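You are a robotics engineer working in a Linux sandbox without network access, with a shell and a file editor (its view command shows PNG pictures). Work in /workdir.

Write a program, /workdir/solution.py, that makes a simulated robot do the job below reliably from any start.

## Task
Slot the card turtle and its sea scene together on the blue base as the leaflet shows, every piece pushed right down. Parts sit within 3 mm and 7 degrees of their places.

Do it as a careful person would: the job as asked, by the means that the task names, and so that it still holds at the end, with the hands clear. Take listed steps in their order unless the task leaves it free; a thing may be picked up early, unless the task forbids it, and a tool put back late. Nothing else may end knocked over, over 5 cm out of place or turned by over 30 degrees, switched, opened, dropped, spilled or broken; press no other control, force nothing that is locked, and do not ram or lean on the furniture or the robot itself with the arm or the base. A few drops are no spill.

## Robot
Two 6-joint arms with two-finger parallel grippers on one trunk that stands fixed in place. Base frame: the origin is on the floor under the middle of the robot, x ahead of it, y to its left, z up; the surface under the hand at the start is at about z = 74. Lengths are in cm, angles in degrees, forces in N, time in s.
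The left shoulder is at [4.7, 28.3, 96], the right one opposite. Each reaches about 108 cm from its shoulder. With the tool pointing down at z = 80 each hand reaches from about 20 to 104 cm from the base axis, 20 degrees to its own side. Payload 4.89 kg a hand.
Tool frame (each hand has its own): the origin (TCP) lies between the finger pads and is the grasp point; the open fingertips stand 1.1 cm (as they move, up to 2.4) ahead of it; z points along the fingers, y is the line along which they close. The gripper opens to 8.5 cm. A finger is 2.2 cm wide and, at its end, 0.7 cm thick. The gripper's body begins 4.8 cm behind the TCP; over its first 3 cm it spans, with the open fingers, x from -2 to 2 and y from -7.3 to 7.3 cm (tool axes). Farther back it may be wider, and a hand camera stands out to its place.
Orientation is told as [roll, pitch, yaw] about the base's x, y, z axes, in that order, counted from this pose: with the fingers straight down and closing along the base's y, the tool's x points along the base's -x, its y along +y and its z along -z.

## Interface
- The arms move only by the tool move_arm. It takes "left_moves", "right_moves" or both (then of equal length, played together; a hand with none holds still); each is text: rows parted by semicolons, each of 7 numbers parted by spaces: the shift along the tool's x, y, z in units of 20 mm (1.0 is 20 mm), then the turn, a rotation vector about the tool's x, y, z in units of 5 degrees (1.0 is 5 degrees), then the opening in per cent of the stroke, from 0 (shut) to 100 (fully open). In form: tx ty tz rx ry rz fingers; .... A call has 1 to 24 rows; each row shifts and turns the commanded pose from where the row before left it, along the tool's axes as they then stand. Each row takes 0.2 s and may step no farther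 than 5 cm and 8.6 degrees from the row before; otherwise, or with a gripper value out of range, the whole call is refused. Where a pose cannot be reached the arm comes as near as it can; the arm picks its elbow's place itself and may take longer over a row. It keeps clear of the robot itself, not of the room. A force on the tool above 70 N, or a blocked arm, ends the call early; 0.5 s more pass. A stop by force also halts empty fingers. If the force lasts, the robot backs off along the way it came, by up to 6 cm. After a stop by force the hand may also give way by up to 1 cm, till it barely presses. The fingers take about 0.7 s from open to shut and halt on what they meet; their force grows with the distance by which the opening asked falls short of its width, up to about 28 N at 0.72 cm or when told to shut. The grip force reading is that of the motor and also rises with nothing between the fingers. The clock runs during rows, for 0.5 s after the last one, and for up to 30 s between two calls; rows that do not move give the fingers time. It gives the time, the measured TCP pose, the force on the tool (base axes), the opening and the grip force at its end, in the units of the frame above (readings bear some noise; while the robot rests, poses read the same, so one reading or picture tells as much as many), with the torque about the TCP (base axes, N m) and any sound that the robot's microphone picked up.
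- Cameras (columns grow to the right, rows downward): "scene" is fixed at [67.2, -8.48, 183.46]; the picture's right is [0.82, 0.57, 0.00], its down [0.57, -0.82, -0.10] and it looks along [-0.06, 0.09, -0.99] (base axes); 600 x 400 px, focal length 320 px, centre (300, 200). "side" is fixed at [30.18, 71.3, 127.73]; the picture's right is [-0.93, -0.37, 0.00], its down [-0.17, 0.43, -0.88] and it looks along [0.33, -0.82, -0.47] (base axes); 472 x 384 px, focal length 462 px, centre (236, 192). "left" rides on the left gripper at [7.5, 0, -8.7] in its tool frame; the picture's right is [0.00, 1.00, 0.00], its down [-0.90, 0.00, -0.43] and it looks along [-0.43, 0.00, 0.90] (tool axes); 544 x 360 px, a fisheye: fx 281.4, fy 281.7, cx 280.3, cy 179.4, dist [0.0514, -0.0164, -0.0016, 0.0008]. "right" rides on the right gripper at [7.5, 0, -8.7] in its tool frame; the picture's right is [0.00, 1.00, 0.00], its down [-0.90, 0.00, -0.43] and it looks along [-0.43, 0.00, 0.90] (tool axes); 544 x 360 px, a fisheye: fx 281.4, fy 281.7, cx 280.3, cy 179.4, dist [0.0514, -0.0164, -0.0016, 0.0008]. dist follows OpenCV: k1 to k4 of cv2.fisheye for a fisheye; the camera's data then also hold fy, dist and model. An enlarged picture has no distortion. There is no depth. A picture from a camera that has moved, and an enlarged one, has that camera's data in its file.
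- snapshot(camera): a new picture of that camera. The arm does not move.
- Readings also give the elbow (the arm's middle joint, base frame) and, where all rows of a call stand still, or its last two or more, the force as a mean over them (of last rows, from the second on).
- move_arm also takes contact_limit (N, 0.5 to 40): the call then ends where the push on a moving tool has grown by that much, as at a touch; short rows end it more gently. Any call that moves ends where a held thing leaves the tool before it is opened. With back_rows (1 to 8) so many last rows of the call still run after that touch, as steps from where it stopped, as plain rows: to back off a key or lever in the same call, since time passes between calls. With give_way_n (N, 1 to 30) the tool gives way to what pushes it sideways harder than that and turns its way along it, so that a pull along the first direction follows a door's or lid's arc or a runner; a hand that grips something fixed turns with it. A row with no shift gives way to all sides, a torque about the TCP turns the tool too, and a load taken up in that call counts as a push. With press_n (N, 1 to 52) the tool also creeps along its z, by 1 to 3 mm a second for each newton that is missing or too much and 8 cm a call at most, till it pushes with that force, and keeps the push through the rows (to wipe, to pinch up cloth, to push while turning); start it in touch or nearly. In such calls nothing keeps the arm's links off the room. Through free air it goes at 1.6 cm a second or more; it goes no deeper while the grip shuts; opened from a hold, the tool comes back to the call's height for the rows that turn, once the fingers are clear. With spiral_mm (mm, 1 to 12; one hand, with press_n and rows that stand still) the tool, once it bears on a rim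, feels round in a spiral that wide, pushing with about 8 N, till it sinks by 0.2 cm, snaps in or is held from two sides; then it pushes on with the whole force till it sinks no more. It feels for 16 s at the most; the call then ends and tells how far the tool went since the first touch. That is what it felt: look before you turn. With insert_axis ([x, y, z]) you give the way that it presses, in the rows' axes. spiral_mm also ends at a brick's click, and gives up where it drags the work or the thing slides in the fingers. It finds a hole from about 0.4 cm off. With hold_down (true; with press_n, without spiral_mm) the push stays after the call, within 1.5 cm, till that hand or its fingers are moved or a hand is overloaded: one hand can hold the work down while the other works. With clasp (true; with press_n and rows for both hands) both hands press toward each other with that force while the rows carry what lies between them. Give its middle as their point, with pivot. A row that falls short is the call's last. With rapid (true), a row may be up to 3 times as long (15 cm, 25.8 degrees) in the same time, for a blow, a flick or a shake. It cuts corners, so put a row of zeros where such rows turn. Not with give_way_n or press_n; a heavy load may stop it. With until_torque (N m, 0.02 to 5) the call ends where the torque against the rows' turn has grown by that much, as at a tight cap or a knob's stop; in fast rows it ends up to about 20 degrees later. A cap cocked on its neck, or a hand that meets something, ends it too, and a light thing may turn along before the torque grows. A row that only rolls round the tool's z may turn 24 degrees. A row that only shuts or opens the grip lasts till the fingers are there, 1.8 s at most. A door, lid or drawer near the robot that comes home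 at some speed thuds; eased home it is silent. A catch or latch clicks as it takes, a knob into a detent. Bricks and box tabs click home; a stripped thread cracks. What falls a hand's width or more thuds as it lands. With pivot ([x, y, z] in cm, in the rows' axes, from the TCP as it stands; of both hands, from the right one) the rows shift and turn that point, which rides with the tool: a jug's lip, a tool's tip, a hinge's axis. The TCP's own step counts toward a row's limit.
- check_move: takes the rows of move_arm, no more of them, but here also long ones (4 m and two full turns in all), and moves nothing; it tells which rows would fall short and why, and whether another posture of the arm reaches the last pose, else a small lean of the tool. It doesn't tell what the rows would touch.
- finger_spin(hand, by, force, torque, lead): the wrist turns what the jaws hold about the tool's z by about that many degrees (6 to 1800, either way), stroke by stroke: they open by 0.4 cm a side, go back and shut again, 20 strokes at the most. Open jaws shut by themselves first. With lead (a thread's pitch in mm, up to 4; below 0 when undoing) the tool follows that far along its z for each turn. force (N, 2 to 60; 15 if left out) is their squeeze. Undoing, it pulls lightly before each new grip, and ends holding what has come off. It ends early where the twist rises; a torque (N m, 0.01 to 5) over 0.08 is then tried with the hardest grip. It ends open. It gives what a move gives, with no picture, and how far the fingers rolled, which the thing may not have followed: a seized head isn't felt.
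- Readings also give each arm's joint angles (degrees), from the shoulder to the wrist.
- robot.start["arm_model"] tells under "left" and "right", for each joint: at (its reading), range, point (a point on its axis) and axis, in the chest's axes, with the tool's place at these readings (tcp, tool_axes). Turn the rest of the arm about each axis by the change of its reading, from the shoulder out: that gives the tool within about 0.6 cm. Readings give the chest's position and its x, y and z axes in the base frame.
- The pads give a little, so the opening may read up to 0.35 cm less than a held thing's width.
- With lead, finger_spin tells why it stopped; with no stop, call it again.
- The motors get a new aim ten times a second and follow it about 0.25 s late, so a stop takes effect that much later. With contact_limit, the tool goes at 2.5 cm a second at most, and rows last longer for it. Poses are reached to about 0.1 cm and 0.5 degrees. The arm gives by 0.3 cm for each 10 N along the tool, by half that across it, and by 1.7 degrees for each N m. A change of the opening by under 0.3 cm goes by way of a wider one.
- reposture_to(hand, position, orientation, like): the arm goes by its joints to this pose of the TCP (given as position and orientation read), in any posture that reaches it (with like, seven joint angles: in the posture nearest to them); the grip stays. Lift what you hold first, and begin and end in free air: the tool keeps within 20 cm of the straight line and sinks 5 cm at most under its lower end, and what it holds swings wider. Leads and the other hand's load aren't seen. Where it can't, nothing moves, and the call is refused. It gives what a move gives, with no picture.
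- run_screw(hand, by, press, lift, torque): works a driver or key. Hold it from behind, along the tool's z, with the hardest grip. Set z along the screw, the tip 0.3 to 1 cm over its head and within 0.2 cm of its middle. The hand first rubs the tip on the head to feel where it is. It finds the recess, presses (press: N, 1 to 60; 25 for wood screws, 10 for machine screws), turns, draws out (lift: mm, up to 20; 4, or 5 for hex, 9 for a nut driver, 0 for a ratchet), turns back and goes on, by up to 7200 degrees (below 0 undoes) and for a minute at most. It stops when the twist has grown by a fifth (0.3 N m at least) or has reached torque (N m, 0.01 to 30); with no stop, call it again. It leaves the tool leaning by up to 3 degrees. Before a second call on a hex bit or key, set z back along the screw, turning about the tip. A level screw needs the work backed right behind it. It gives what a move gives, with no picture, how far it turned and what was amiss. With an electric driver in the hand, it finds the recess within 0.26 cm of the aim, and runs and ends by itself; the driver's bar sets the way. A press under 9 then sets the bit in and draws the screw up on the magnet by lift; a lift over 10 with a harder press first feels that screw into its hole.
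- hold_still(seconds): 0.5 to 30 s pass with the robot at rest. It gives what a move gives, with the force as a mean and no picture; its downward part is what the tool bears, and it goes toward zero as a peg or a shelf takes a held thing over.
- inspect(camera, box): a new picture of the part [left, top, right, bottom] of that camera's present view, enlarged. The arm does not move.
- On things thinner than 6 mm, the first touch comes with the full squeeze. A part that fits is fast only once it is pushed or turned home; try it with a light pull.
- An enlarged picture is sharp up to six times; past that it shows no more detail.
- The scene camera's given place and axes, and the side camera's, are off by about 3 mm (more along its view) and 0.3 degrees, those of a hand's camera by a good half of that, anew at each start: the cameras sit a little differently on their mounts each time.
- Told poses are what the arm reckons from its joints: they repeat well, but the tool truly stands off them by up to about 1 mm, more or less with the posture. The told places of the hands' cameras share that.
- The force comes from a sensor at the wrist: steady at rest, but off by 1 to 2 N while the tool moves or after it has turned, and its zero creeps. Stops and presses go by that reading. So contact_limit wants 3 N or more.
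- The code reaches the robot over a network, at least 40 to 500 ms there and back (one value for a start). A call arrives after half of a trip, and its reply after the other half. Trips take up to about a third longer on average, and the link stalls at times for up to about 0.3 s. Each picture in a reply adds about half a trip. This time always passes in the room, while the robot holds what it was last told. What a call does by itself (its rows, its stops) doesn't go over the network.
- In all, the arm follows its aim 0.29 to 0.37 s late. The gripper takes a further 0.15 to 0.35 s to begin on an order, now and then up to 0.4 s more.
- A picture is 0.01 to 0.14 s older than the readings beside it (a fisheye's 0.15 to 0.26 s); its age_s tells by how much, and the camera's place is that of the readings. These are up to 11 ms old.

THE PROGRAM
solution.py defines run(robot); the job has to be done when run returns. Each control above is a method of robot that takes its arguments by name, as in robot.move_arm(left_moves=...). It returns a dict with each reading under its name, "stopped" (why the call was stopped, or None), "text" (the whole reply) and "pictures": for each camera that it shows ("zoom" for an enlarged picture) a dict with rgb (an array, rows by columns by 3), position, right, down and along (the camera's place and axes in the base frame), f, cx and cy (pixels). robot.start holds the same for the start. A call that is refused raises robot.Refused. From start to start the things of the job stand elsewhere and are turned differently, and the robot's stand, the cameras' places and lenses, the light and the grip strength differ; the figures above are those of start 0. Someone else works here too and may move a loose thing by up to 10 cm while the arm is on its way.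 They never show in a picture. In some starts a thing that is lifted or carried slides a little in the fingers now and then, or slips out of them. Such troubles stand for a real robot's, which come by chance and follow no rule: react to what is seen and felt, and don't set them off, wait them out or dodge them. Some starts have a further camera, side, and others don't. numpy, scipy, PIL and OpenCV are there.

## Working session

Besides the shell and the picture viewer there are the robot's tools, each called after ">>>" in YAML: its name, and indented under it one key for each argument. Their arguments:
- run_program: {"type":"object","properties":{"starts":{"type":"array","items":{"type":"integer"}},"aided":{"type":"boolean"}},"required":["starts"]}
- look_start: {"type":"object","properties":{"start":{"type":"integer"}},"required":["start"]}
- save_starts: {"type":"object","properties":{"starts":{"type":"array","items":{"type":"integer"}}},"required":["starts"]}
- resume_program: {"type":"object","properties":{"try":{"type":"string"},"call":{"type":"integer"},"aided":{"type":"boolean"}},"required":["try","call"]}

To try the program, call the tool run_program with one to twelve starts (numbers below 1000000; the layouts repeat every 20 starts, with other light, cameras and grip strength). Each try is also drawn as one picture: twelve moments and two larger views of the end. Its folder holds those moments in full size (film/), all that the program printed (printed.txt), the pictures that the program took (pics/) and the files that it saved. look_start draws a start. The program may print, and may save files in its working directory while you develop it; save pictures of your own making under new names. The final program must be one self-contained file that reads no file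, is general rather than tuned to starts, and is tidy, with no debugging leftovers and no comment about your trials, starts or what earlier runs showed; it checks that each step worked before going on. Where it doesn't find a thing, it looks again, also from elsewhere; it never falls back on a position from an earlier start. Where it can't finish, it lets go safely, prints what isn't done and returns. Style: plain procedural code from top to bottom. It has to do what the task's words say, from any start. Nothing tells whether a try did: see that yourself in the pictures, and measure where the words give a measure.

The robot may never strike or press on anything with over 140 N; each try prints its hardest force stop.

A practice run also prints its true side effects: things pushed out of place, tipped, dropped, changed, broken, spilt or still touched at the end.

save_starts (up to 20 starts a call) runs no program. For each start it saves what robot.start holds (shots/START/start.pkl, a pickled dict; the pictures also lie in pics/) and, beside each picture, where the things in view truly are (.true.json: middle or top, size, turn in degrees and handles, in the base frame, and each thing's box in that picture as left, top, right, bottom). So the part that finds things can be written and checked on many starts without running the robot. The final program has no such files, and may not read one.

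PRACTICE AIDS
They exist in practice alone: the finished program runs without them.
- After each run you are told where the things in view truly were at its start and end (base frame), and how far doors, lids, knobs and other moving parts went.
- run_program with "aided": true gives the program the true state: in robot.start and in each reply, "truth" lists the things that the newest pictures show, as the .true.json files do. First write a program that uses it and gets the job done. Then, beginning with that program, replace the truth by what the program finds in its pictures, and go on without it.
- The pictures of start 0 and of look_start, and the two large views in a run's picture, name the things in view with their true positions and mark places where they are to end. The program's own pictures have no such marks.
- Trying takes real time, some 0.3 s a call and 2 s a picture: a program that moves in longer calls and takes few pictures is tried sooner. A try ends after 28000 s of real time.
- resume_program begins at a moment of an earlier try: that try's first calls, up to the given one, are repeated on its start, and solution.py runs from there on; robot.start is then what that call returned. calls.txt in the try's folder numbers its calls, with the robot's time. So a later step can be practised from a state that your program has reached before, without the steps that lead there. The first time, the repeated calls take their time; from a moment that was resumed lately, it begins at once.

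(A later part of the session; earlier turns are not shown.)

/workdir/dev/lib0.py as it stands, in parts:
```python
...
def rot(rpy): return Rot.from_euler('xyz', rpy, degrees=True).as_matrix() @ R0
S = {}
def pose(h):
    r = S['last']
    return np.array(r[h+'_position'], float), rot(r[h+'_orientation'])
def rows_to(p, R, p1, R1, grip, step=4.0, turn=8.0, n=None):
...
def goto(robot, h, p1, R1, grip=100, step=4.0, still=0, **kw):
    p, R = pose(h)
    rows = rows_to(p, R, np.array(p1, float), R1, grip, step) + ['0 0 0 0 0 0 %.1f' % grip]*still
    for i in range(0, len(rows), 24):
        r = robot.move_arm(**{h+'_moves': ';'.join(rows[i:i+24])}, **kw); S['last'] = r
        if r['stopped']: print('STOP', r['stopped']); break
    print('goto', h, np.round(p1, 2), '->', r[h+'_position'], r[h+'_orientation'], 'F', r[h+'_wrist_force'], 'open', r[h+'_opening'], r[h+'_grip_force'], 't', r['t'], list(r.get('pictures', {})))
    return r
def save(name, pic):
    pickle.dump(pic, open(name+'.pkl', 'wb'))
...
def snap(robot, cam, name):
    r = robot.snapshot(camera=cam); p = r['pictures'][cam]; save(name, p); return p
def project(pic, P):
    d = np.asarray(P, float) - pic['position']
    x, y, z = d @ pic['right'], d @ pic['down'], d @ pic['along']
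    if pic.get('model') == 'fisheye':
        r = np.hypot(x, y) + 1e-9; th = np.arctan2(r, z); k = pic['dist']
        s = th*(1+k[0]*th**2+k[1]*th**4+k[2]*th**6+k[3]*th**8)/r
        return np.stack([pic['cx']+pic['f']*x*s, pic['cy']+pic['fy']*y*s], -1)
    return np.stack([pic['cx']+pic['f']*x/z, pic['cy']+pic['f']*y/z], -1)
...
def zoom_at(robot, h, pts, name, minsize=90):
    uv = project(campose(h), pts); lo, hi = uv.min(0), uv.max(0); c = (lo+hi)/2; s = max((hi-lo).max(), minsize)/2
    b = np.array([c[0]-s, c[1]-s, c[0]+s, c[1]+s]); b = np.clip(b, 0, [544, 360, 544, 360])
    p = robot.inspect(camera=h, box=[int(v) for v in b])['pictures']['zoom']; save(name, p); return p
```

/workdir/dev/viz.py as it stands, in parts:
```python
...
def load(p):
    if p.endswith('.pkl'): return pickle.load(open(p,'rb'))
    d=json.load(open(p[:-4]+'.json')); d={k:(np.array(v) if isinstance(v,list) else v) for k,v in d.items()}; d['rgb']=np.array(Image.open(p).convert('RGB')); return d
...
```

View /workdir/pics/left_rack.png

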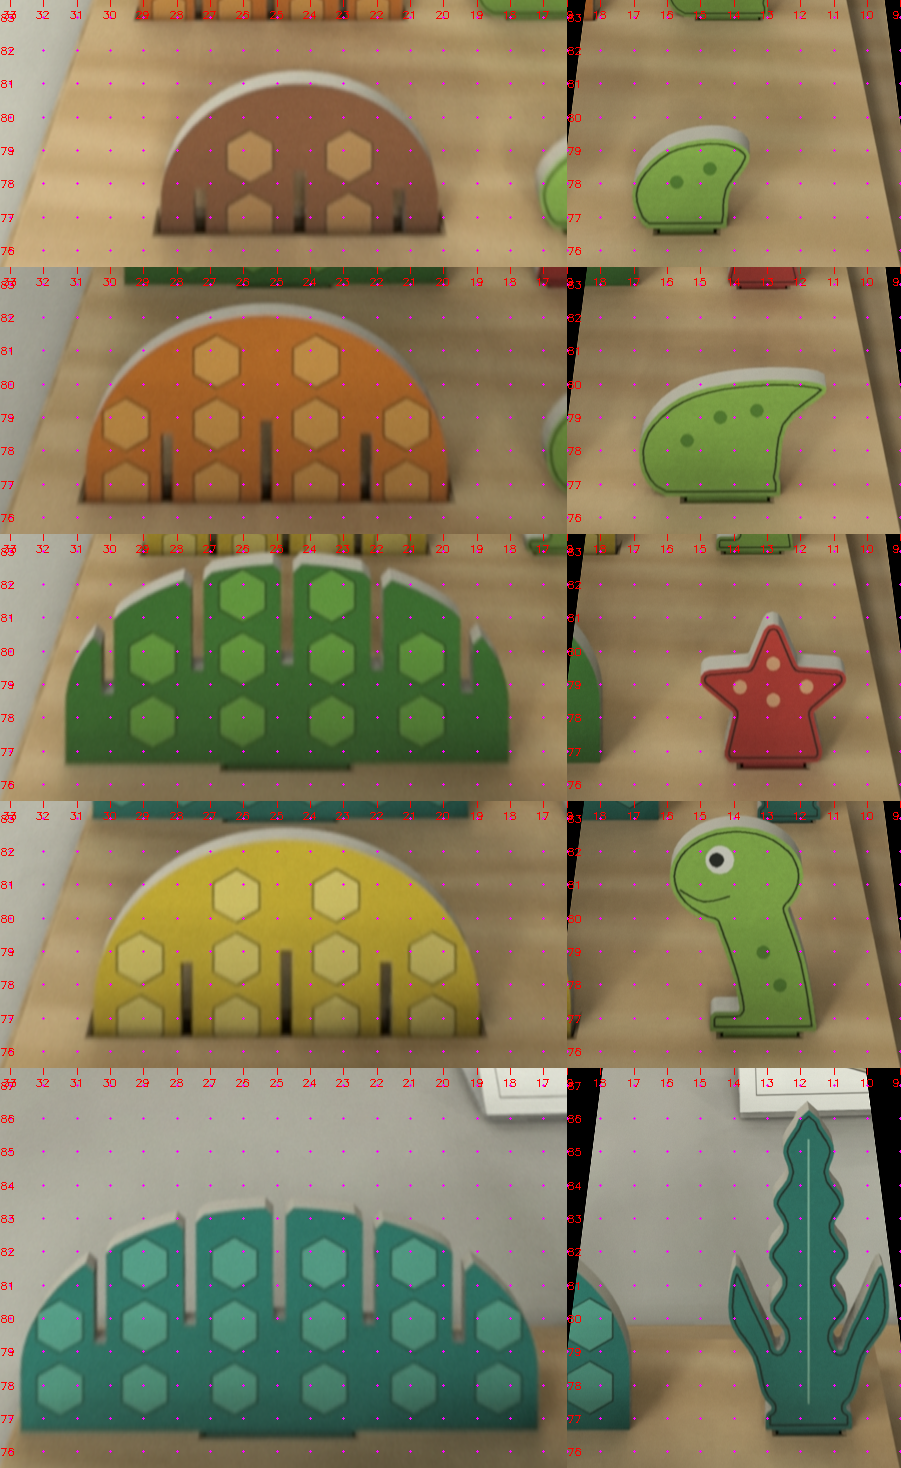

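View /workdir/pics/right_rack.png

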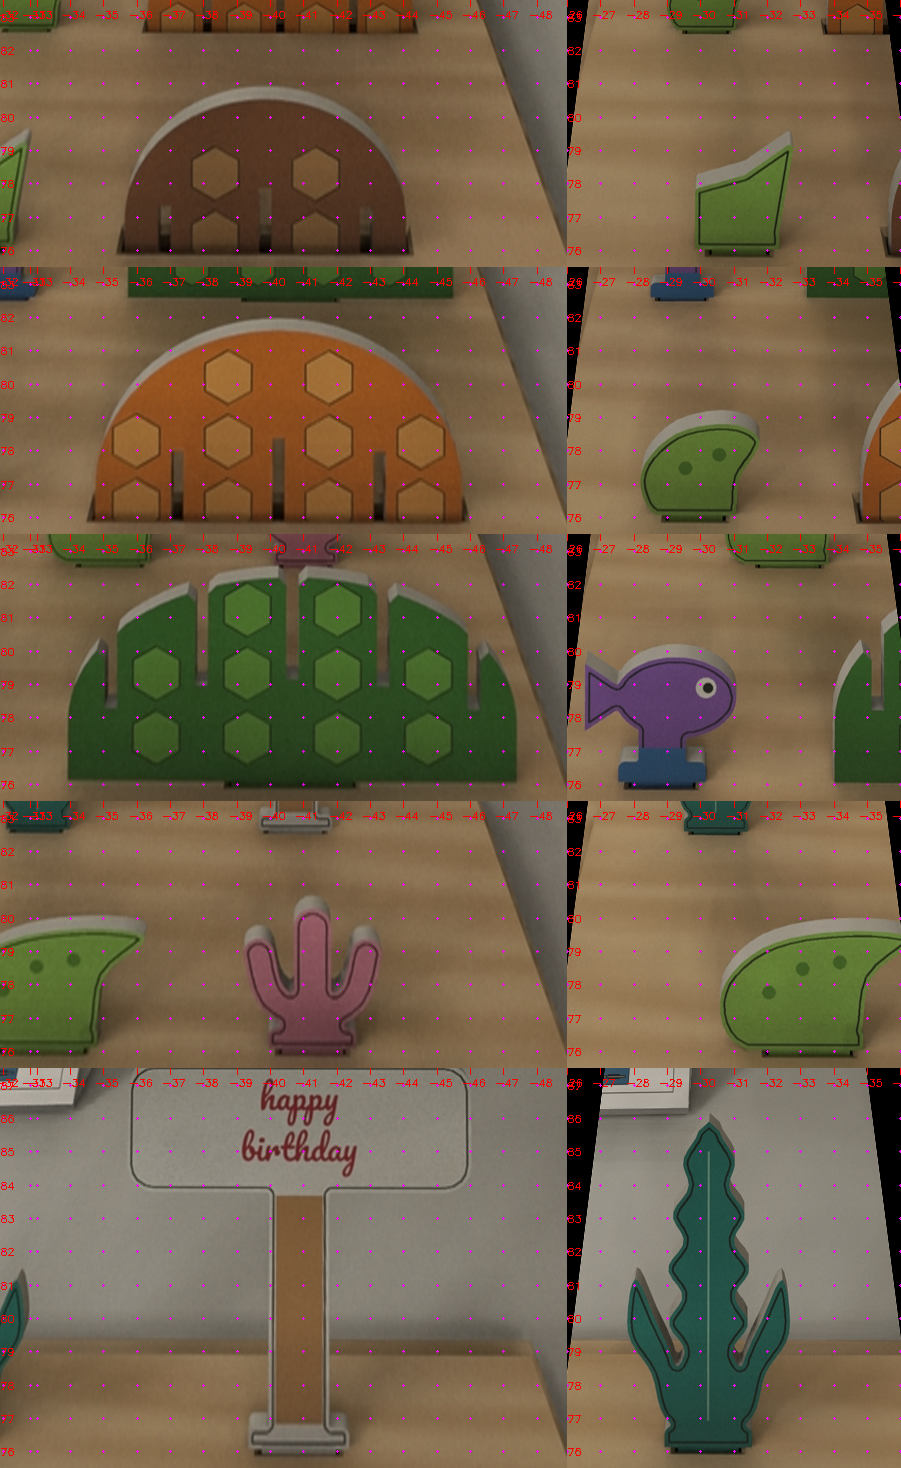

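```bash
cd /workdir; cat >> dev/lib0.py <<'E'
def look_pose(target, dist, yaw, pitch, aim_up=10):
    """Tool pose that puts the target aim_up degrees above the picture's middle."""
    R = Rot.from_euler('z', yaw, degrees=True).as_matrix() @ rot([0, pitch, 0])
    a = np.radians(25.6 - aim_up); d = R @ np.array([-np.sin(a), 0, np.cos(a)])
    return np.array(target) - dist*d - R @ np.array([7.5, 0, -8.7]), R
def savepose(name):
    pickle.dump({k: v for k, v in S['last'].items() if k != 'pictures'}, open(name+'_r.pkl', 'wb'))
E
cat > dev/e1.py <<'E'
def run(robot):
    S['last'] = S['start'] = robot.start
    c = np.array([64, -8, 76.3]); corners = [c+[a, b, 0] for a in (-11, 11) for b in (-13, 13)]
    for h, sg in (('right', -1), ('left', 1)):
        k = 0
        for yaw, pitch, dist in ((0, 15, 33), (0, -20, 33), (90, 10, 33), (90, -15, 30), (45, 0, 40), (-45, 0, 30), (-90, 10, 33), (-90, -15, 36)):
            p, R = look_pose(c, dist, yaw, pitch)
            goto(robot, h, p, R, still=3); savepose('%s_%d' % (h, k))
            zoom_at(robot, h, corners, '%s_%d' % (h, k)); k += 1
        if h == 'right':
            for yaw, pitch in ((0, 15), (0, -25), (90, 0)):
                p, R = look_pose(c, 19, yaw, pitch, 10)
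                goto(robot, h, p, R, still=3)
                zoom_at(robot, h, [c], 'slot_%d' % k); k += 1
            for i in range(4):
                goto(robot, h, p+[0,0,5], R, still=3)
            for i in range(4):
                r = S['last'] = robot.move_arm(right_moves='0 0 0 0 0 0 100;0 0 0 0 0 0 100'); print(r['right_position'], r['right_orientation'])
            for i in range(6):
                r = S['last'] = robot.move_arm(right_moves='0.015 0 0 0 0 0 100;0 0 0 0 0 0 100'); print(r['right_position'], r['right_orientation'])
            goto(robot, h, [55, -45, 105], rot([0, 0, 0]))
E
cat dev/lib0.py dev/e1.py > solution.py
```

```text
(no output)
```

>>> run_program:
  starts: [0]

```text
start 0: the program ran to its end; ended at 95 s after 53 calls; force stops 0; side effects: none; picture: runs/006_start0/film.png
truly, at the start (base frame, cm): long shell rib middle [75.6, 24.9, 79.2], turned -90.0 degrees; short shell rib middle [64.0, 24.7, 78.9], turned -90.0 degrees; short shell rib middle [64.0, -40.7, 78.9], turned -90.0 degrees; large shell arch middle [69.8, 24.7, 78.7], turned -90.0 degrees; medium shell arch middle [58.2, 25.3, 78.5], turned -90.0 degrees; medium shell arch middle [58.2, -40.3, 78.5], turned -90.0 degrees; small shell arch middle [52.4, 24.3, 78.0], turned -90.0 degrees; small shell arch middle [52.4, -39.9, 78.0], turned -90.0 degrees; turtle head middle [69.8, 13.7, 78.9], turned -90.0 degrees; turtle tail middle [52.4, -31.3, 77.4], turned -90.0 degrees; large flipper middle [58.2, 14.0, 77.6], turned -90.0 degrees; large flipper middle [69.8, -33.5, 77.6], turned -90.0 degrees; small flipper middle [52.4, 15.3, 77.2], turned -90.0 degrees; small flipper middle [58.2, -30.0, 77.2], turned -90.0 degrees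; seaweed frond middle [75.6, 11.7, 80.7], turned -90.0 degrees; seaweed frond middle [75.6, -30.3, 80.7], turned -90.0 degrees
truly, at the end (base frame, cm): long shell rib middle [75.6, 24.9, 79.2], turned -90.0 degrees; short shell rib middle [64.0, 24.7, 78.9], turned -90.0 degrees; short shell rib middle [64.0, -40.7, 78.9], turned -90.0 degrees; large shell arch middle [69.8, 24.7, 78.7], turned -90.0 degrees; medium shell arch middle [58.2, 25.3, 78.5], turned -90.0 degrees; medium shell arch middle [58.2, -40.3, 78.5], turned -90.0 degrees; small shell arch middle [52.4, 24.3, 78.0], turned -90.0 degrees; small shell arch middle [52.4, -39.9, 78.0], turned -90.0 degrees; turtle head middle [69.8, 13.7, 78.9], turned -90.0 degrees; turtle tail middle [52.4, -31.3, 77.4], turned -90.0 degrees; large flipper middle [58.2, 14.0, 77.6], turned -90.0 degrees; large flipper middle [69.8, -33.5, 77.6], turned -90.0 degrees; small flipper middle [52.4, 15.3, 77.2], turned -90.0 degrees; small flipper middle [58.2, -30.0, 77.2], turned -90.0 degrees; seaweed frond middle [75.6, 11.7, 80.7], turned -90.0 degrees; seaweed frond middle [75.6, -30.3, 80.7], turned -90.0 degrees
 64.   -10.66  99.27] -> [64.05, -10.66, 99.31] [0.0, 9.8, -90.0] F [5.5, 0.3, 3.8] open 8.52 0.1 t 24.5 []
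goto right [ 64.     0.83 100.82] -> [63.98, 0.8, 100.82] [0.1, -14.9, -90.2] F [6.4, 1.1, 4.8] open 8.52 0.1 t 27.5 []
goto right [68.79 -8.   84.95] -> [68.77, -8.0, 84.94] [0.3, 15.2, 0.2] F [-0.4, 0.6, 0.7] open 8.52 0.0 t 32.0 []
goto right [62.11 -8.   86.01] -> [62.16, -7.97, 86.01] [-0.1, -25.1, 0.2] F [0.4, 0.3, 0.0] open 8.52 0.0 t 35.5 []
goto right [64.   -5.61 85.9 ] -> [63.91, -5.62, 85.91] [-0.1, 0.1, 89.7] F [-5.9, -0.7, -3.9] open 8.52 0.1 t 40.0 []
goto right [64.   -5.61 90.9 ] -> [64.06, -5.61, 90.9] [0.0, 0.2, 90.1] F [-5.7, -0.6, -3.9] open 8.52 0.0 t 42.6 []
goto right [64.   -5.61 90.9 ] -> [64.07, -5.62, 90.89] [0.2, -0.3, 90.1] F [-5.8, -0.5, -4.0] open 8.52 0.1 t 44.4 []
goto right [64.   -5.61 90.9 ] -> [63.92, -5.59, 90.93] [-0.1, 0.1, 89.6] F [-5.9, -0.8, -3.2] open 8.52 0.1 t 46.2 []
goto right [64.   -5.61 90.9 ] -> [64.06, -5.61, 90.9] [0.0, 0.1, 90.1] F [-6.0, -0.5, -3.7] open 8.52 0.1 t 48.0 []
[64.06, -5.61, 90.91] [-0.1, 0.1, 90.1]
[64.06, -5.61, 90.91] [0.0, 0.1, 90.1]
[64.06, -5.61, 90.91] [0.0, 0.1, 90.1]
[64.06, -5.61, 90.91] [0.0, 0.1, 90.1]
[64.06, -5.61, 90.91] [0.0, 0.1, 90.1]
[64.06, -5.61, 90.91] [0.0, 0.1, 90.1]
[64.02, -5.74, 90.9] [-0.1, 0.1, 90.1]
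[64.02, -5.74, 90.9] [0.0, 0.1, 90.1]
[64.02, -5.74, 90.9] [-0.1, 0.1, 90.1]
[64.02, -5.74, 90.9] [0.0, 0.1, 90.1]
goto right [ 55 -45 105] -> [55.11, -45.16, 104.93] [0.1, 0.1, 0.1] F [0.5, 0.2, 0.0] open 8.52 0.1 t 65.6 []
goto left [68.65 -8.   98.95] -> [68.67, -7.94, 98.93] [0.0, 15.0, 0.1] F [0.1, 0.1, 0.0] open 8.52 0.0 t 69.0 []
goto left [54.81 -8.   97.52] -> [54.79, -8.03, 97.59] [0.0, -19.8, 0.0] F [-0.6, -0.3, 0.0] open 8.52 0.1 t 72.2 []
goto left [64.   -5.34 99.27] -> [64.03, -5.41, 99.28] [-0.1, 10.0, 89.9] F [1.3, -3.2, 0.3] open 8.52 0.1 t 76.8 []
goto left [ 64.   -13.78  95.66] -> [64.01, -13.71, 95.6] [-0.1, -15.0, 90.0] F [0.5, -2.8, 0.0] open 8.52 0.0 t 79.8 []
goto left [ 61.7  -10.3  106.13] -> [61.69, -10.36, 106.2] [-0.1, 0.1, 44.9] F [0.6, -1.6, -0.3] open 8.52 0.1 t 83.2 []
goto left [63.6  -7.6  96.49] -> [63.58, -7.55, 96.45] [0.2, 0.0, -44.7] F [-1.5, 1.8, 0.3] open 8.52 0.0 t 87.9 []
goto left [ 64.   -10.66  99.27] -> [63.97, -10.67, 99.32] [-0.4, 9.9, -90.3] F [-1.4, 3.8, -0.4] open 8.52 0.1 t 91.4 []
goto left [ 64.     0.83 100.82] -> [64.02, 0.86, 100.85] [0.3, -15.0, -90.0] F [-2.2, 2.4, -0.3] open 8.52 0.1 t 94.5 []
```

```bash
cd /workdir; python3 - <<'E'
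import sys; sys.path.insert(0,'/workdir/dev')
from viz import *
Image.fromarray(np.hstack([load(f'runs/006_start0/slot_{k}.pkl')['rgb'] for k in (8,9,10)])).save('pics/a.png')
for k in (8,9,10): print({a:b for a,b in load(f'runs/006_start0/slot_{k}.pkl').items() if a!='rgb'})
Image.fromarray(np.vstack([np.hstack([cv2.resize(load(f'runs/006_start0/right_{k+4*j}.pkl')['rgb'],(400,400)) for k in range(4)]) for j in range(2)])).save('pics/b.png')
E
```

```text
{'position': array([63.87, -8.1 , 95.28]), 'right': array([-0.0021,  1.    ,  0.0048]), 'down': array([0.9835, 0.0012, 0.1811]), 'along': array([ 0.1811,  0.0051, -0.9835]), 'f': 1632.2, 'cx': 279.4, 'cy': 569.3, 'age_s': 0.187}
{'position': array([51.72, -8.06, 90.72]), 'right': array([-0.0015,  1.    , -0.0017]), 'down': array([0.6331, 0.0022, 0.774 ]), 'along': array([ 7.740e-01,  1.000e-04, -6.331e-01]), 'f': 1630.0, 'cx': 273.6, 'cy': 575.1, 'age_s': 0.181}
{'position': array([ 63.94, -13.15,  94.63]), 'right': array([-1.    ,  0.0068, -0.0047]), 'down': array([0.0041, 0.9035, 0.4285]), 'along': array([ 0.0071,  0.4284, -0.9035]), 'f': 1632.2, 'cx': 279.4, 'cy': 569.3, 'age_s': 0.175}
```

View /workdir/pics/a.png

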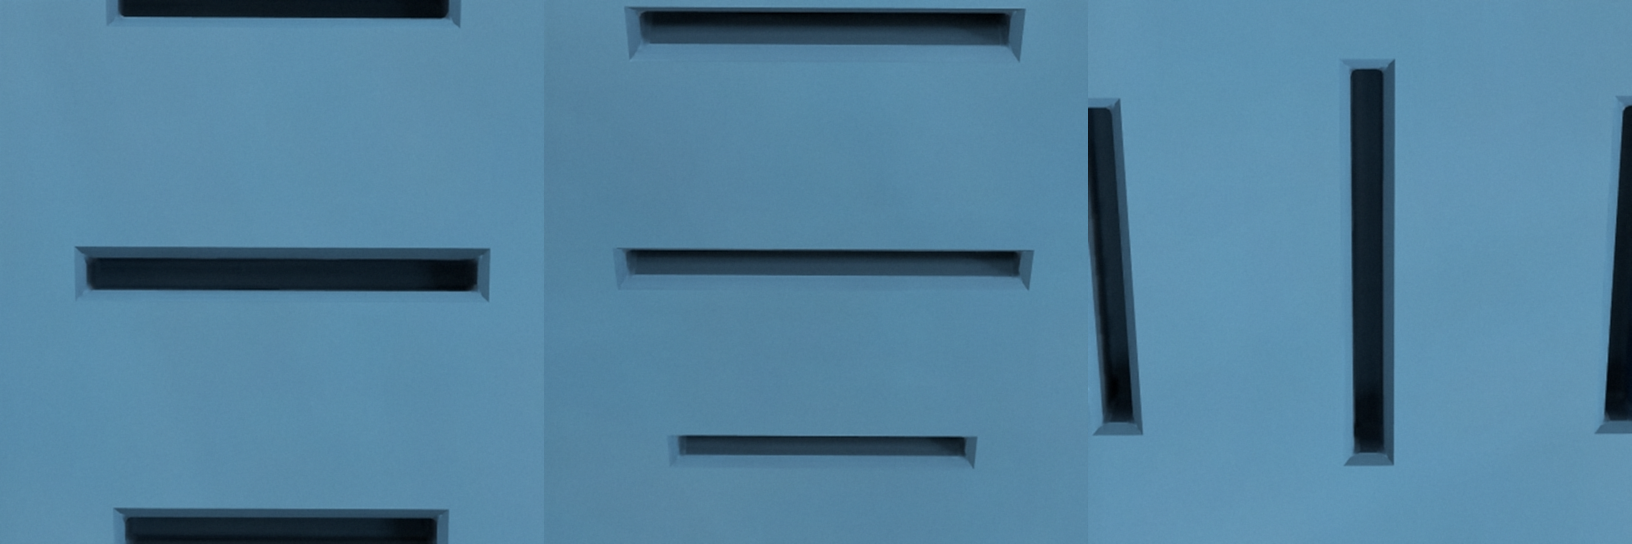

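View /workdir/pics/b.png

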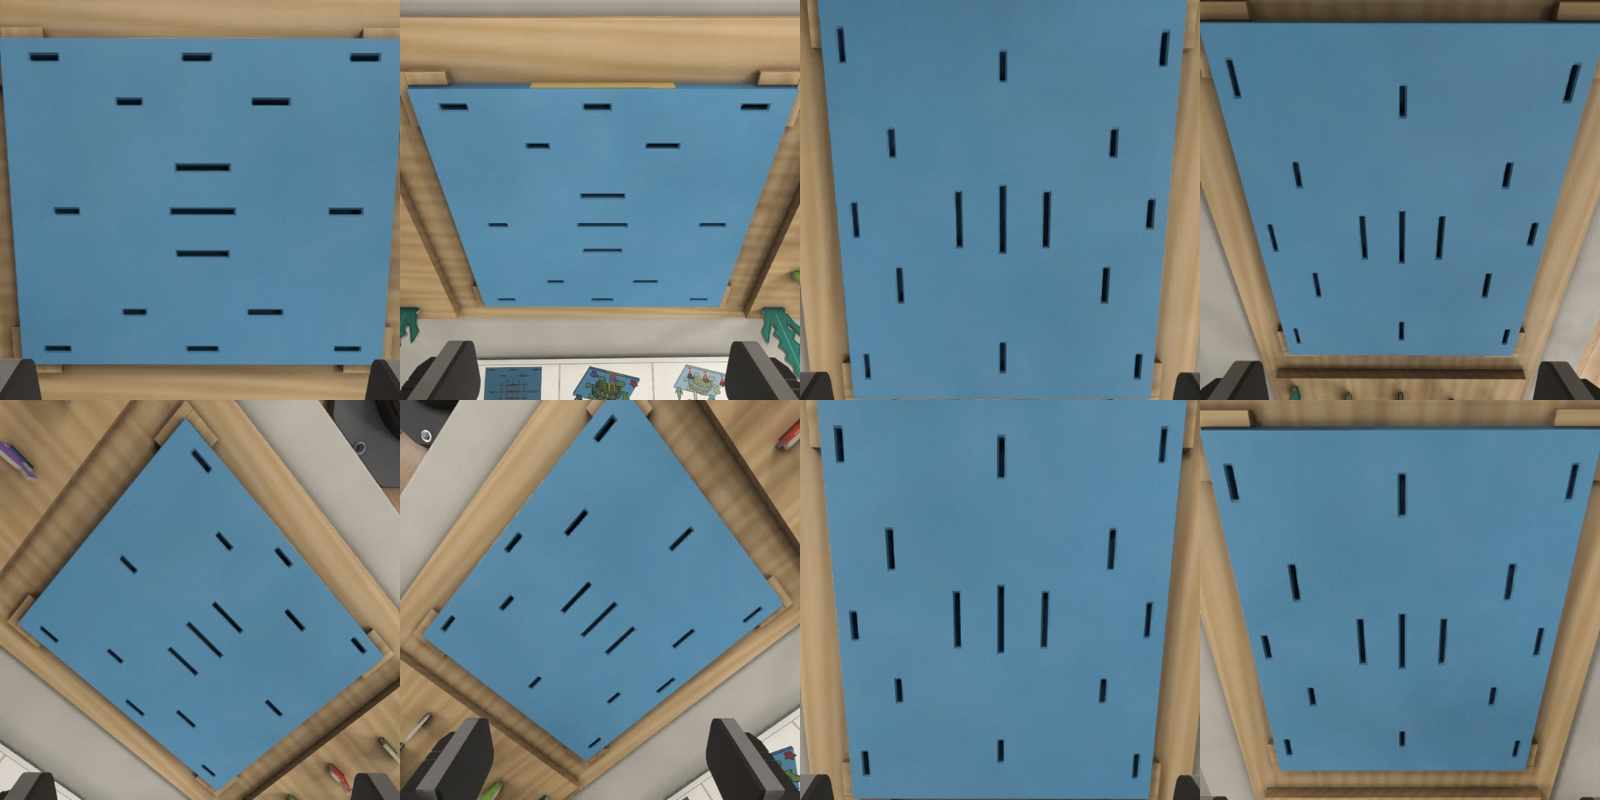

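```bash
cd /workdir; cat > dev/ba.py <<'E'
import sys; sys.path.insert(0,'/workdir/dev')
from viz import *
from scipy.optimize import least_squares
from scipy import ndimage as ndi
def backproj(pic,uv,z):
    uv=np.atleast_2d(uv); d=pic['along']+((uv[:,0]-pic['cx'])/pic['f'])[:,None]*pic['right']+((uv[:,1]-pic['cy'])/pic['f'])[:,None]*pic['down']
    return pic['position']+d*((z-pic['position'][2])/d[:,2])[:,None]
def slots(pic):
    im=pic['rgb'].astype(float); hsv=cv2.cvtColor(pic['rgb'],cv2.COLOR_RGB2HSV)
    blue=(hsv[...,0]>92)&(hsv[...,0]<112)&(hsv[...,1]>60)&(hsv[...,2]>80)
    lab,n=ndi.label(blue); blue=lab==np.argmax(np.bincount(lab.ravel())[1:])+1
    filled=ndi.binary_fill_holes(blue); g=im[...,2]; ref=cv2.medianBlur(pic['rgb'][...,2].copy(),41).astype(float)
    rel=g/np.maximum(ref,1); dark=(rel<0.55)&filled; lab,n=ndi.label(dark); out=[]
    for i in range(1,n+1):
        m=lab==i
        if m.sum()<15: continue
        m2=ndi.binary_dilation(m,iterations=2); w=np.clip((0.75-rel)/0.35,0,1)*m2; ys,xs=np.nonzero(w); ww=w[ys,xs]
        P=backproj(pic,np.c_[xs+.5,ys+.5],76.2); c=(P*ww[:,None]).sum(0)/ww.sum(); sd=np.sqrt((((P-c)**2)*ww[:,None]).sum(0)/ww.sum())*12**.5
        out.append((project(pic,c),c,sd))
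    return out
if __name__=='__main__':
    V=[]
    for h in ('right','left'):
        for k in range(8):
            p=load(f'runs/006_start0/{h}_{k}.pkl'); V.append((h,p,slots(p)))
    ref=np.array(sorted([s[1] for s in V[0][2]],key=lambda c:(round(c[0]/1.5),c[1])))[:,:2]; print(len(ref))
    obs=[];sizes={}
    for vi,(h,p,sl) in enumerate(V):
        for uv,c,sd in sl:
            d=np.linalg.norm(ref-c[:2],axis=1)
            if d.min()<1: obs.append((vi,d.argmin(),uv)); sizes.setdefault(d.argmin(),[]).append(sd[:2])
    def cam(p,e):
        M=np.array([p['right'],p['down'],p['along']]).T; q=dict(p); q['position']=p['position']+M@e[:3]
        M=M@Rot.from_rotvec(e[3:6]).as_matrix(); q['right'],q['down'],q['along']=M.T; return q
    def res(x,full=False):
        S_=x[:30].reshape(15,2); z=x[30]; he={'right':x[31:37],'left':x[37:43]}; pv=x[43:].reshape(-1,6)
        cams=[]
        for vi,(h,p,_) in enumerate(V):
            q=cam(p,he[h]+np.r_[0,0,0,pv[vi,3:]]); q['position']=q['position']+pv[vi,:3]; cams.append(q)
        r=np.concatenate([project(cams[vi],[*S_[j],z])-uv for vi,j,uv in obs])
        if full: return r
        return np.r_[r/0.2,(pv/np.r_[[.05]*3,[.001]*3]).ravel(),x[31:43]/np.tile(np.r_[[.2]*3,[.004]*3],2)]
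    s=least_squares(res,np.r_[ref.ravel(),76.2,np.zeros(12+6*16)],loss='soft_l1'); x=s.x
    np.set_printoptions(precision=3,suppress=True,linewidth=150)
    S_=x[:30].reshape(15,2); print('z',x[30],'he',x[31:34],np.degrees(x[34:37]),x[37:40],np.degrees(x[40:43]),'rms',res(x,True).std())
    for j in range(15): print(S_[j]-[64,-8],np.median(sizes[j],0))
    pv=x[43:].reshape(-1,6).copy(); pv[:,3:]*=57.3; print(pv)
E
python3 dev/ba.py
```

```text
15
z 76.17112991615917 he [-0.022  0.115  0.077] [-0.107 -0.046 -0.136] [-0.002 -0.031  0.082] [ 0.263 -0.039  0.094] rms 0.20475966801809806
[-10.09  -10.593] [0.425 1.855]
[-10.092  -0.38 ] [0.434 1.873]
[-10.093  10.838] [0.434 1.88 ]
[-7.287 -4.985] [0.422 1.661]
[-7.291  4.63 ] [0.424 2.481]
[-2.979  0.025] [0.415 3.71 ]
[ 0.029 -9.589] [0.393 1.652]
[0.028 0.026] [0.396 4.516]
[ 0.031 10.147] [0.397 2.275]
[3.039 0.038] [0.386 3.708]
[ 7.354 -4.98 ] [0.369 1.65 ]
[7.355 4.641] [0.366 2.477]
[ 10.163 -10.796] [0.335 1.839]
[10.163  0.031] [0.329 2.269]
[10.164 10.851] [0.326 1.874]
[[-0.033  0.028  0.027  0.002 -0.031 -0.024]
 [-0.008  0.014 -0.025  0.048 -0.01   0.003]
 [-0.006  0.06   0.036 -0.011  0.053  0.004]
 [-0.017  0.096  0.    -0.005  0.024  0.032]
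 [-0.017  0.018 -0.     0.006  0.012  0.006]
 [-0.021 -0.006 -0.027  0.005 -0.009 -0.001]
 [-0.057  0.016 -0.006 -0.026 -0.023  0.005]
 [-0.037 -0.     0.009 -0.018 -0.007 -0.036]
 [ 0.022 -0.018  0.013 -0.017 -0.003  0.004]
 [ 0.03  -0.025 -0.053  0.035 -0.025  0.003]
 [ 0.015 -0.022  0.027  0.008  0.022 -0.007]
 [ 0.025 -0.05  -0.012  0.026  0.003  0.05 ]
 [-0.016 -0.013 -0.011  0.015 -0.017 -0.005]
 [ 0.021 -0.021 -0.041 -0.018  0.018  0.008]
 [ 0.042 -0.02   0.013 -0.029 -0.003 -0.015]
 [ 0.075 -0.002  0.04  -0.006  0.001 -0.023]]
```

```bash
cd /workdir; cat >> dev/lib0.py <<'E'
CMD = {}
def cgo(robot, h, p1, R1, grip=100, step=4.0, still=0, n=None, quiet=False, **kw):
    p, R = CMD.get(h) or pose(h); p1 = np.array(p1, float)
    rows = rows_to(p, R, p1, R1, grip, step, n=n) + ['0 0 0 0 0 0 %.1f' % grip]*still
    for i in range(0, len(rows), 24):
        r = robot.move_arm(**{h+'_moves': ';'.join(rows[i:i+24])}, **kw); S['last'] = r
        if r['stopped']: print('STOP', r['stopped']); break
    CMD[h] = pose(h) if r['stopped'] else (p1, R1)
    q, Q = pose(h); np.set_printoptions(precision=2, suppress=True)
    if not quiet: print(h[0], 'cmd', p1, 'err', q-p1, np.degrees(Rot.from_matrix(Q @ R1.T).as_rotvec()), 'F', r[h+'_wrist_force'], r[h+'_moment'], 'op', r[h+'_opening'], r[h+'_grip_force'], 't', r['t'])
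    return r
E
cat > dev/e1.py <<'E'
def run(robot):
    S['last'] = S['start'] = robot.start
    h = 'left'; R = rot([0, 0, -90]); c = np.array([64, 10, 95.])
    cgo(robot, h, c, R, still=2)
    for ax in range(3):
        print('axis', ax)
        for d in (1,2,3,4,5,6,7,8,7,6,5,4,3,2,1,0):
            cgo(robot, h, c+np.eye(3)[ax]*d*0.03, R)
    print('updown')
    for i in range(4):
        cgo(robot, h, c+[0,0,2], R); cgo(robot, h, c, R)
    print('slow down')
    for i in range(8): cgo(robot, h, c-[0,0,0.25*i], R)
    print('contact')
    for i in range(3):
        cgo(robot, h, c+[0,0,2], R, contact_limit=5); cgo(robot, h, c, R, contact_limit=5)
    r = robot.hold_still(seconds=3); print(r[h+'_position'], r[h+'_orientation'])
    print('slow rows')
    for i in range(3):
        cgo(robot, h, c+[0,0,2], R, n=12); cgo(robot, h, c, R, n=12)
E
cat dev/lib0.py dev/e1.py > solution.py
```

```text
(no output)
```

>>> run_program:
  starts: [0]

```text
start 0: the program ran to its end; ended at 118 s after 78 calls; force stops 0; side effects: none; picture: runs/007_start0/film.png
truly, at the start (base frame, cm): long shell rib middle [75.6, 24.9, 79.2], turned -90.0 degrees; short shell rib middle [64.0, 24.7, 78.9], turned -90.0 degrees; short shell rib middle [64.0, -40.7, 78.9], turned -90.0 degrees; large shell arch middle [69.8, 24.7, 78.7], turned -90.0 degrees; medium shell arch middle [58.2, 25.3, 78.5], turned -90.0 degrees; medium shell arch middle [58.2, -40.3, 78.5], turned -90.0 degrees; small shell arch middle [52.4, 24.3, 78.0], turned -90.0 degrees; small shell arch middle [52.4, -39.9, 78.0], turned -90.0 degrees; turtle head middle [69.8, 13.7, 78.9], turned -90.0 degrees; turtle tail middle [52.4, -31.3, 77.4], turned -90.0 degrees; large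 flipper middle [58.2, 14.0, 77.6], turned -90.0 degrees; large flipper middle [69.8, -33.5, 77.6], turned -90.0 degrees; small flipper middle [52.4, 15.3, 77.2], turned -90.0 degrees; small flipper middle [58.2, -30.0, 77.2], turned -90.0 degrees; seaweed frond middle [75.6, 11.7, 80.7], turned -90.0 degrees; seaweed frond middle [75.6, -30.3, 80.7], turned -90.0 degrees
truly, at the end (base frame, cm): long shell rib middle [75.6, 24.9, 79.2], turned -90.0 degrees; short shell rib middle [64.0, 24.7, 78.9], turned -90.0 degrees; short shell rib middle [64.0, -40.7, 78.9], turned -90.0 degrees; large shell arch middle [69.8, 24.7, 78.7], turned -90.0 degrees; medium shell arch middle [58.2, 25.3, 78.5], turned -90.0 degrees; medium shell arch middle [58.2, -40.3, 78.5], turned -90.0 degrees; small shell arch middle [52.4, 24.3, 78.0], turned -90.0 degrees; small shell arch middle [52.4, -39.9, 78.0], turned -90.0 degrees; turtle head middle [69.8, 13.7, 78.9], turned -90.0 degrees; turtle tail middle [52.4, -31.3, 77.4], turned -90.0 degrees; large flipper middle [58.2, 14.0, 77.6], turned -90.0 degrees; large flipper middle [69.8, -33.5, 77.6], turned -90.0 degrees; small flipper middle [52.4, 15.3, 77.2], turned -90.0 degrees; small flipper middle [58.2, -30.0, 77.2], turned -90.0 degrees; seaweed frond middle [75.6, 11.7, 80.7], turned -90.0 degrees; seaweed frond middle [75.6, -30.3, 80.7], turned -90.0 degrees
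 op 8.52 0.1 t 72.0
slow down
l cmd [64. 10. 95.] err [-0.01 -0.01  0.05] [-0.1  0.1 -0. ] F [-1.8, 2.9, 0.1] [-0.4, -0.22, 0.03] op 8.52 0.1 t 73.4
l cmd [64.   10.   94.75] err [0.02 0.01 0.  ] [-0.1  0.1 -0. ] F [-1.7, 3.2, 0.1] [-0.44, -0.2, 0.03] op 8.52 0.1 t 74.6
l cmd [64.  10.  94.5] err [ 0.01 -0.03  0.08] [-0.1  0.1 -0. ] F [-1.8, 3.2, 0.0] [-0.44, -0.21, 0.04] op 8.52 0.0 t 75.8
l cmd [64.   10.   94.25] err [ 0.03 -0.04 -0.01] [-0.1  0.1 -0. ] F [-1.9, 3.0, 0.3] [-0.43, -0.22, 0.04] op 8.52 0.1 t 77.0
l cmd [64. 10. 94.] err [ 0.02 -0.02  0.06] [-0.1  0.1 -0. ] F [-1.9, 3.1, 0.0] [-0.44, -0.23, 0.04] op 8.52 0.0 t 78.3
l cmd [64.   10.   93.75] err [ 0.02 -0.03  0.  ] [-0.1  0.1 -0. ] F [-2.1, 3.6, -0.2] [-0.52, -0.26, 0.05] op 8.52 0.0 t 79.6
l cmd [64.  10.  93.5] err [ 0.02 -0.03  0.05] [-0.1  0.1 -0. ] F [-2.0, 3.2, -0.1] [-0.45, -0.24, 0.05] op 8.52 0.1 t 80.8
l cmd [64.   10.   93.25] err [ 0.02 -0.03  0.  ] [-0.1  0.1 -0. ] F [-1.8, 3.3, 0.0] [-0.48, -0.2, 0.04] op 8.52 0.2 t 82.0
contact
l cmd [64. 10. 97.] err [ 0.01 -0.03  0.04] [-0.1  0.1 -0. ] F [-0.2, 0.2, -0.5] [-0.01, -0.03, -0.02] op 8.52 0.2 t 84.5
l cmd [64. 10. 95.] err [ 0.03 -0.03  0.06] [-0.1  0.1 -0. ] F [0.1, -0.1, 0.6] [0.0, 0.01, 0.03] op 8.52 0.1 t 86.3
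l cmd [64. 10. 97.] err [ 0.02 -0.02  0.  ] [-0.1  0.1 -0. ] F [-0.1, 0.0, -0.6] [0.0, -0.01, -0.03] op 8.52 0.0 t 88.2
l cmd [64. 10. 95.] err [ 0.04 -0.02  0.05] [-0.1  0.1 -0. ] F [0.2, 0.1, 0.5] [-0.01, 0.03, 0.02] op 8.52 0.1 t 89.9
l cmd [64. 10. 97.] err [ 0.04 -0.02  0.  ] [-0.1  0.1 -0. ] F [0.1, -0.1, -0.9] [0.0, 0.01, -0.04] op 8.52 0.1 t 91.8
l cmd [64. 10. 95.] err [ 0.02 -0.04  0.05] [-0.1  0.1 -0. ] F [-0.3, -0.1, 0.9] [0.02, -0.03, 0.03] op 8.52 0.0 t 93.7
[64.02, 9.96, 95.06] [-0.1, -0.1, -90.0]
slow rows
l cmd [64. 10. 97.] err [ 0.02 -0.02  0.1 ] [-0.1  0.1 -0. ] F [-0.1, 0.0, 0.3] [0.02, -0.01, -0.01] op 8.52 0.0 t 101.1
l cmd [64. 10. 95.] err [ 0.02 -0.03  0.05] [-0.1  0.1 -0. ] F [0.1, 0.0, 0.8] [0.0, 0.02, 0.03] op 8.52 0.0 t 104.4
l cmd [64. 10. 97.] err [-0.01 -0.04  0.11] [-0.1  0.1 -0. ] F [0.1, 0.0, 0.2] [0.0, 0.01, 0.01] op 8.52 0.0 t 108.0
l cmd [64. 10. 95.] err [ 0.05 -0.01  0.05] [-0.1  0.1 -0. ] F [-0.2, 0.1, 1.0] [-0.01, -0.03, 0.02] op 8.52 0.1 t 111.4
l cmd [64. 10. 97.] err [0.04 0.02 0.09] [-0.1  0.1 -0. ] F [-0.2, 0.4, 0.4] [-0.06, -0.03, 0.0] op 8.52 0.1 t 114.8
l cmd [64. 10. 95.] err [0.02 0.01 0.02] [-0.1  0.1 -0. ] F [0.1, 0.5, 0.9] [-0.05, 0.03, 0.03] op 8.52 0.0 t 118.3
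```

```bash
cd /workdir; cut -d'F' -f1 runs/007_start0/printed.txt
```

```text
l cmd [64. 10. 95.] err [ 0.06 -0.01  0.01] [-0.   0.3 -0. ] 
axis 0
l cmd [64.03 10.   95.  ] err [ 0.03 -0.01  0.02] [-0.   0.3 -0. ] 
l cmd [64.06 10.   95.  ] err [ 0.   -0.01  0.02] [-0.   0.3 -0. ] 
l cmd [64.09 10.   95.  ] err [-0.03 -0.01  0.02] [-0.   0.3 -0. ] 
l cmd [64.12 10.   95.  ] err [0.03 0.04 0.03] [-0.   0.3 -0. ] 
l cmd [64.15 10.   95.  ] err [0.   0.04 0.03] [-0.   0.3 -0. ] 
l cmd [64.18 10.   95.  ] err [ 0.01 -0.05  0.04] [-0.   0.3 -0. ] 
l cmd [64.21 10.   95.  ] err [-0.02 -0.04  0.04] [-0.   0.3 -0. ] 
l cmd [64.24 10.   95.  ] err [ 0.04 -0.01  0.04] [-0.   0.3 -0. ] 
l cmd [64.21 10.   95.  ] err [ 0.06 -0.01  0.04] [-0.   0.3 -0. ] 
l cmd [64.18 10.   95.  ] err [ 0.03 -0.04  0.05] [-0.   0.3 -0. ] 
l cmd [64.15 10.   95.  ] err [ 0.06 -0.04  0.05] [-0.   0.3 -0. ] 
l cmd [64.12 10.   95.  ] err [ 0.09 -0.04  0.05] [-0.   0.3 -0. ] 
l cmd [64.09 10.   95.  ] err [0.05 0.04 0.03] [-0.   0.3 -0. ] 
l cmd [64.06 10.   95.  ] err [ 0.01 -0.02  0.01] [-0.   0.3 -0. ] 
l cmd [64.03 10.   95.  ] err [ 0.04 -0.02  0.01] [-0.   0.3 -0. ] 
l cmd [64. 10. 95.] err [ 0.07 -0.02  0.01] [-0.   0.3 -0. ] 
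axis 1
l cmd [64.   10.03 95.  ] err [ 0.07 -0.05  0.01] [-0.   0.3 -0. ] 
l cmd [64.   10.06 95.  ] err [0.   0.02 0.05] [-0.   0.3 -0. ] 
l cmd [64.   10.09 95.  ] err [ 0.   -0.01  0.04] [-0.   0.3 -0. ] 
l cmd [64.   10.12 95.  ] err [ 0.   -0.04  0.04] [-0.   0.3 -0. ] 
l cmd [64.   10.15 95.  ] err [ 0.05 -0.01  0.03] [-0.   0.3 -0. ] 
l cmd [64.   10.18 95.  ] err [0.01 0.04 0.04] [-0.   0.3 -0. ] 
l cmd [64.   10.21 95.  ] err [0.   0.01 0.03] [-0.   0.3 -0. ] 
l cmd [64.   10.24 95.  ] err [ 0.   -0.02  0.03] [-0.   0.3 -0. ] 
l cmd [64.   10.21 95.  ] err [0.01 0.01 0.03] [-0.   0.3 -0. ] 
l cmd [64.   10.18 95.  ] err [0.   0.04 0.03] [-0.   0.3 -0. ] 
l cmd [64.   10.15 95.  ] err [0.   0.07 0.03] [-0.   0.3 -0. ] 
l cmd [64.   10.12 95.  ] err [ 0.07 -0.02  0.04] [-0.   0.3 -0. ] 
l cmd [64.   10.09 95.  ] err [0.07 0.02 0.05] [-0.   0.3 -0. ] 
l cmd [64.   10.06 95.  ] err [0.02 0.   0.04] [-0.   0.3 -0. ] 
l cmd [64.   10.03 95.  ] err [0.02 0.03 0.03] [-0.   0.3 -0. ] 
l cmd [64. 10. 95.] err [ 0.05 -0.01  0.05] [-0.   0.3 -0. ] 
axis 2
l cmd [64.   10.   95.03] err [ 0.05 -0.01  0.03] [-0.   0.3 -0. ] 
l cmd [64.   10.   95.06] err [ 0.05 -0.01  0.  ] [-0.   0.3 -0. ] 
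l cmd [64.   10.   95.09] err [ 0.05 -0.02  0.06] [-0.   0.3 -0. ] 
l cmd [64.   10.   95.12] err [ 0.05 -0.02  0.03] [-0.   0.3 -0. ] 
l cmd [64.   10.   95.15] err [ 0.05 -0.02  0.  ] [-0.   0.3 -0. ] 
l cmd [64.   10.   95.18] err [ 0.06 -0.01  0.06] [-0.   0.3 -0. ] 
l cmd [64.   10.   95.21] err [ 0.06 -0.01  0.02] [-0.   0.3 -0. ] 
l cmd [64.   10.   95.24] err [ 0.06 -0.01  0.  ] [-0.   0.3 -0. ] 
l cmd [64.   10.   95.21] err [ 0.06 -0.01  0.03] [-0.   0.3 -0. ] 
l cmd [64.   10.   95.18] err [ 0.06 -0.01  0.06] [-0.   0.3 -0. ] 
l cmd [64.   10.   95.15] err [ 0.06 -0.01  0.09] [-0.   0.3 -0. ] 
l cmd [64.   10.   95.12] err [ 0.04 -0.01  0.02] [-0.   0.3 -0. ] 
l cmd [64.   10.   95.09] err [ 0.04 -0.01  0.06] [-0.   0.3 -0. ] 
l cmd [64.   10.   95.06] err [ 0.04 -0.01  0.09] [-0.   0.3 -0. ] 
l cmd [64.   10.   95.03] err [ 0.05 -0.04  0.  ] [-0.   0.3 -0. ] 
l cmd [64. 10. 95.] err [ 0.05 -0.04  0.04] [-0.   0.3 -0. ] 
updown
l cmd [64. 10. 97.] err [ 0.03 -0.02  0.01] [-0.1  0.2 -0. ] 
l cmd [64. 10. 95.] err [ 0.03 -0.01  0.03] [-0.1  0.1 -0. ] 
l cmd [64. 10. 97.] err [0.02 0.01 0.01] [-0.1  0.1 -0. ] 
l cmd [64. 10. 95.] err [ 0.01 -0.02  0.05] [-0.1  0.1 -0. ] 
l cmd [64. 10. 97.] err [0.01 0.   0.03] [-0.1  0.1 -0. ] 
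l cmd [64. 10. 95.] err [ 0.   -0.03  0.04] [-0.1  0.1 -0. ] 
l cmd [64. 10. 97.] err [-0.01  0.01 -0.02] [-0.1  0.1 -0. ] 
l cmd [64. 10. 95.] err [ 0.   -0.01  0.05] [-0.1  0.1 -0. ] 
slow down
l cmd [64. 10. 95.] err [-0.01 -0.01  0.05] [-0.1  0.1 -0. ] 
l cmd [64.   10.   94.75] err [0.02 0.01 0.  ] [-0.1  0.1 -0. ] 
l cmd [64.  10.  94.5] err [ 0.01 -0.03  0.08] [-0.1  0.1 -0. ] 
l cmd [64.   10.   94.25] err [ 0.03 -0.04 -0.01] [-0.1  0.1 -0. ] 
l cmd [64. 10. 94.] err [ 0.02 -0.02  0.06] [-0.1  0.1 -0. ] 
l cmd [64.   10.   93.75] err [ 0.02 -0.03  0.  ] [-0.1  0.1 -0. ] 
l cmd [64.  10.  93.5] err [ 0.02 -0.03  0.05] [-0.1  0.1 -0. ] 
l cmd [64.   10.   93.25] err [ 0.02 -0.03  0.  ] [-0.1  0.1 -0. ] 
contact
l cmd [64. 10. 97.] err [ 0.01 -0.03  0.04] [-0.1  0.1 -0. ] 
l cmd [64. 10. 95.] err [ 0.03 -0.03  0.06] [-0.1  0.1 -0. ] 
l cmd [64. 10. 97.] err [ 0.02 -0.02  0.  ] [-0.1  0.1 -0. ] 
l cmd [64. 10. 95.] err [ 0.04 -0.02  0.05] [-0.1  0.1 -0. ] 
l cmd [64. 10. 97.] err [ 0.04 -0.02  0.  ] [-0.1  0.1 -0. ] 
l cmd [64. 10. 95.] err [ 0.02 -0.04  0.05] [-0.1  0.1 -0. ] 
[64.02, 9.96, 95.06] [-0.1, -0.1, -90.0]
slow rows
l cmd [64. 10. 97.] err [ 0.02 -0.02  0.1 ] [-0.1  0.1 -0. ] 
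l cmd [64. 10. 95.] err [ 0.02 -0.03  0.05] [-0.1  0.1 -0. ] 
l cmd [64. 10. 97.] err [-0.01 -0.04  0.11] [-0.1  0.1 -0. ] 
l cmd [64. 10. 95.] err [ 0.05 -0.01  0.05] [-0.1  0.1 -0. ] 
l cmd [64. 10. 97.] err [0.04 0.02 0.09] [-0.1  0.1 -0. ] 
l cmd [64. 10. 95.] err [0.02 0.01 0.02] [-0.1  0.1 -0. ] 
```

```bash
cd /workdir; cat > dev/e1.py <<'E'
def pick(robot, h, x, y, tipz, yaw):
    R = rot([0, 0, yaw]); p = pose(h)[0]
    cgo(robot, h, [p[0], p[1], 97], pose(h)[1], 30, quiet=True)
    cgo(robot, h, [x, y, 97], R, 30, quiet=True)
    cgo(robot, h, [x, y, tipz+2.4], R, 30)
    cgo(robot, h, [x, y, tipz+2.4], R, 0, still=2)
    for d in (0.3, 0.8): cgo(robot, h, [x, y, tipz+2.4+d], R, 0, still=2, contact_limit=20)
    cgo(robot, h, [x, y, 97], R, 0)
def run(robot):
    S['last'] = S['start'] = robot.start
    print(robot.check_move(left_moves='0 0 1 0 0 0 100'))
    p, R = look_pose([64, -8, 80], 28, 30, -30); cgo(robot, 'right', p, R)
    for k, (x, y, top, tx) in enumerate(((75.6, 24.9, 83.1, 64), (64, 24.7, 82.4, 61))):
        tip = top-2.5; R = rot([0, 0, -90])
        pick(robot, 'left', x, y, tip, -90)
        cgo(robot, 'left', [tx, -8, 97], R, 0, quiet=True)
        z = tip+2.4
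        cgo(robot, 'left', [tx, -8, z+2], R, 0, still=1)
        zoom_at(robot, 'right', [[tx, 1, 76], [tx, -17, 76], [tx, -8, 88]], 'obs%d' % k)
        snap(robot, 'left', 'own%d' % k)
        zoom_at(robot, 'left', [[tx, 0, 77], [tx, -8, 84]], 'ownz%d' % k)
        for d in (1.1, 0.9, 0.7, 0.5, 0.3, 0.1, -0.1, -0.3):
            r = cgo(robot, 'left', [tx, -8, z+d], R, 0, still=2, contact_limit=25)
        zoom_at(robot, 'right', [[tx, 1, 76], [tx, -17, 76], [tx, -8, 88]], 'obsd%d' % k)
        cgo(robot, 'left', [tx, -8, z], R, 15, still=2)
        cgo(robot, 'left', [tx, -8, 97], R, 15)
E
cat dev/lib0.py dev/e1.py > solution.py
```

```text
(no output)
```

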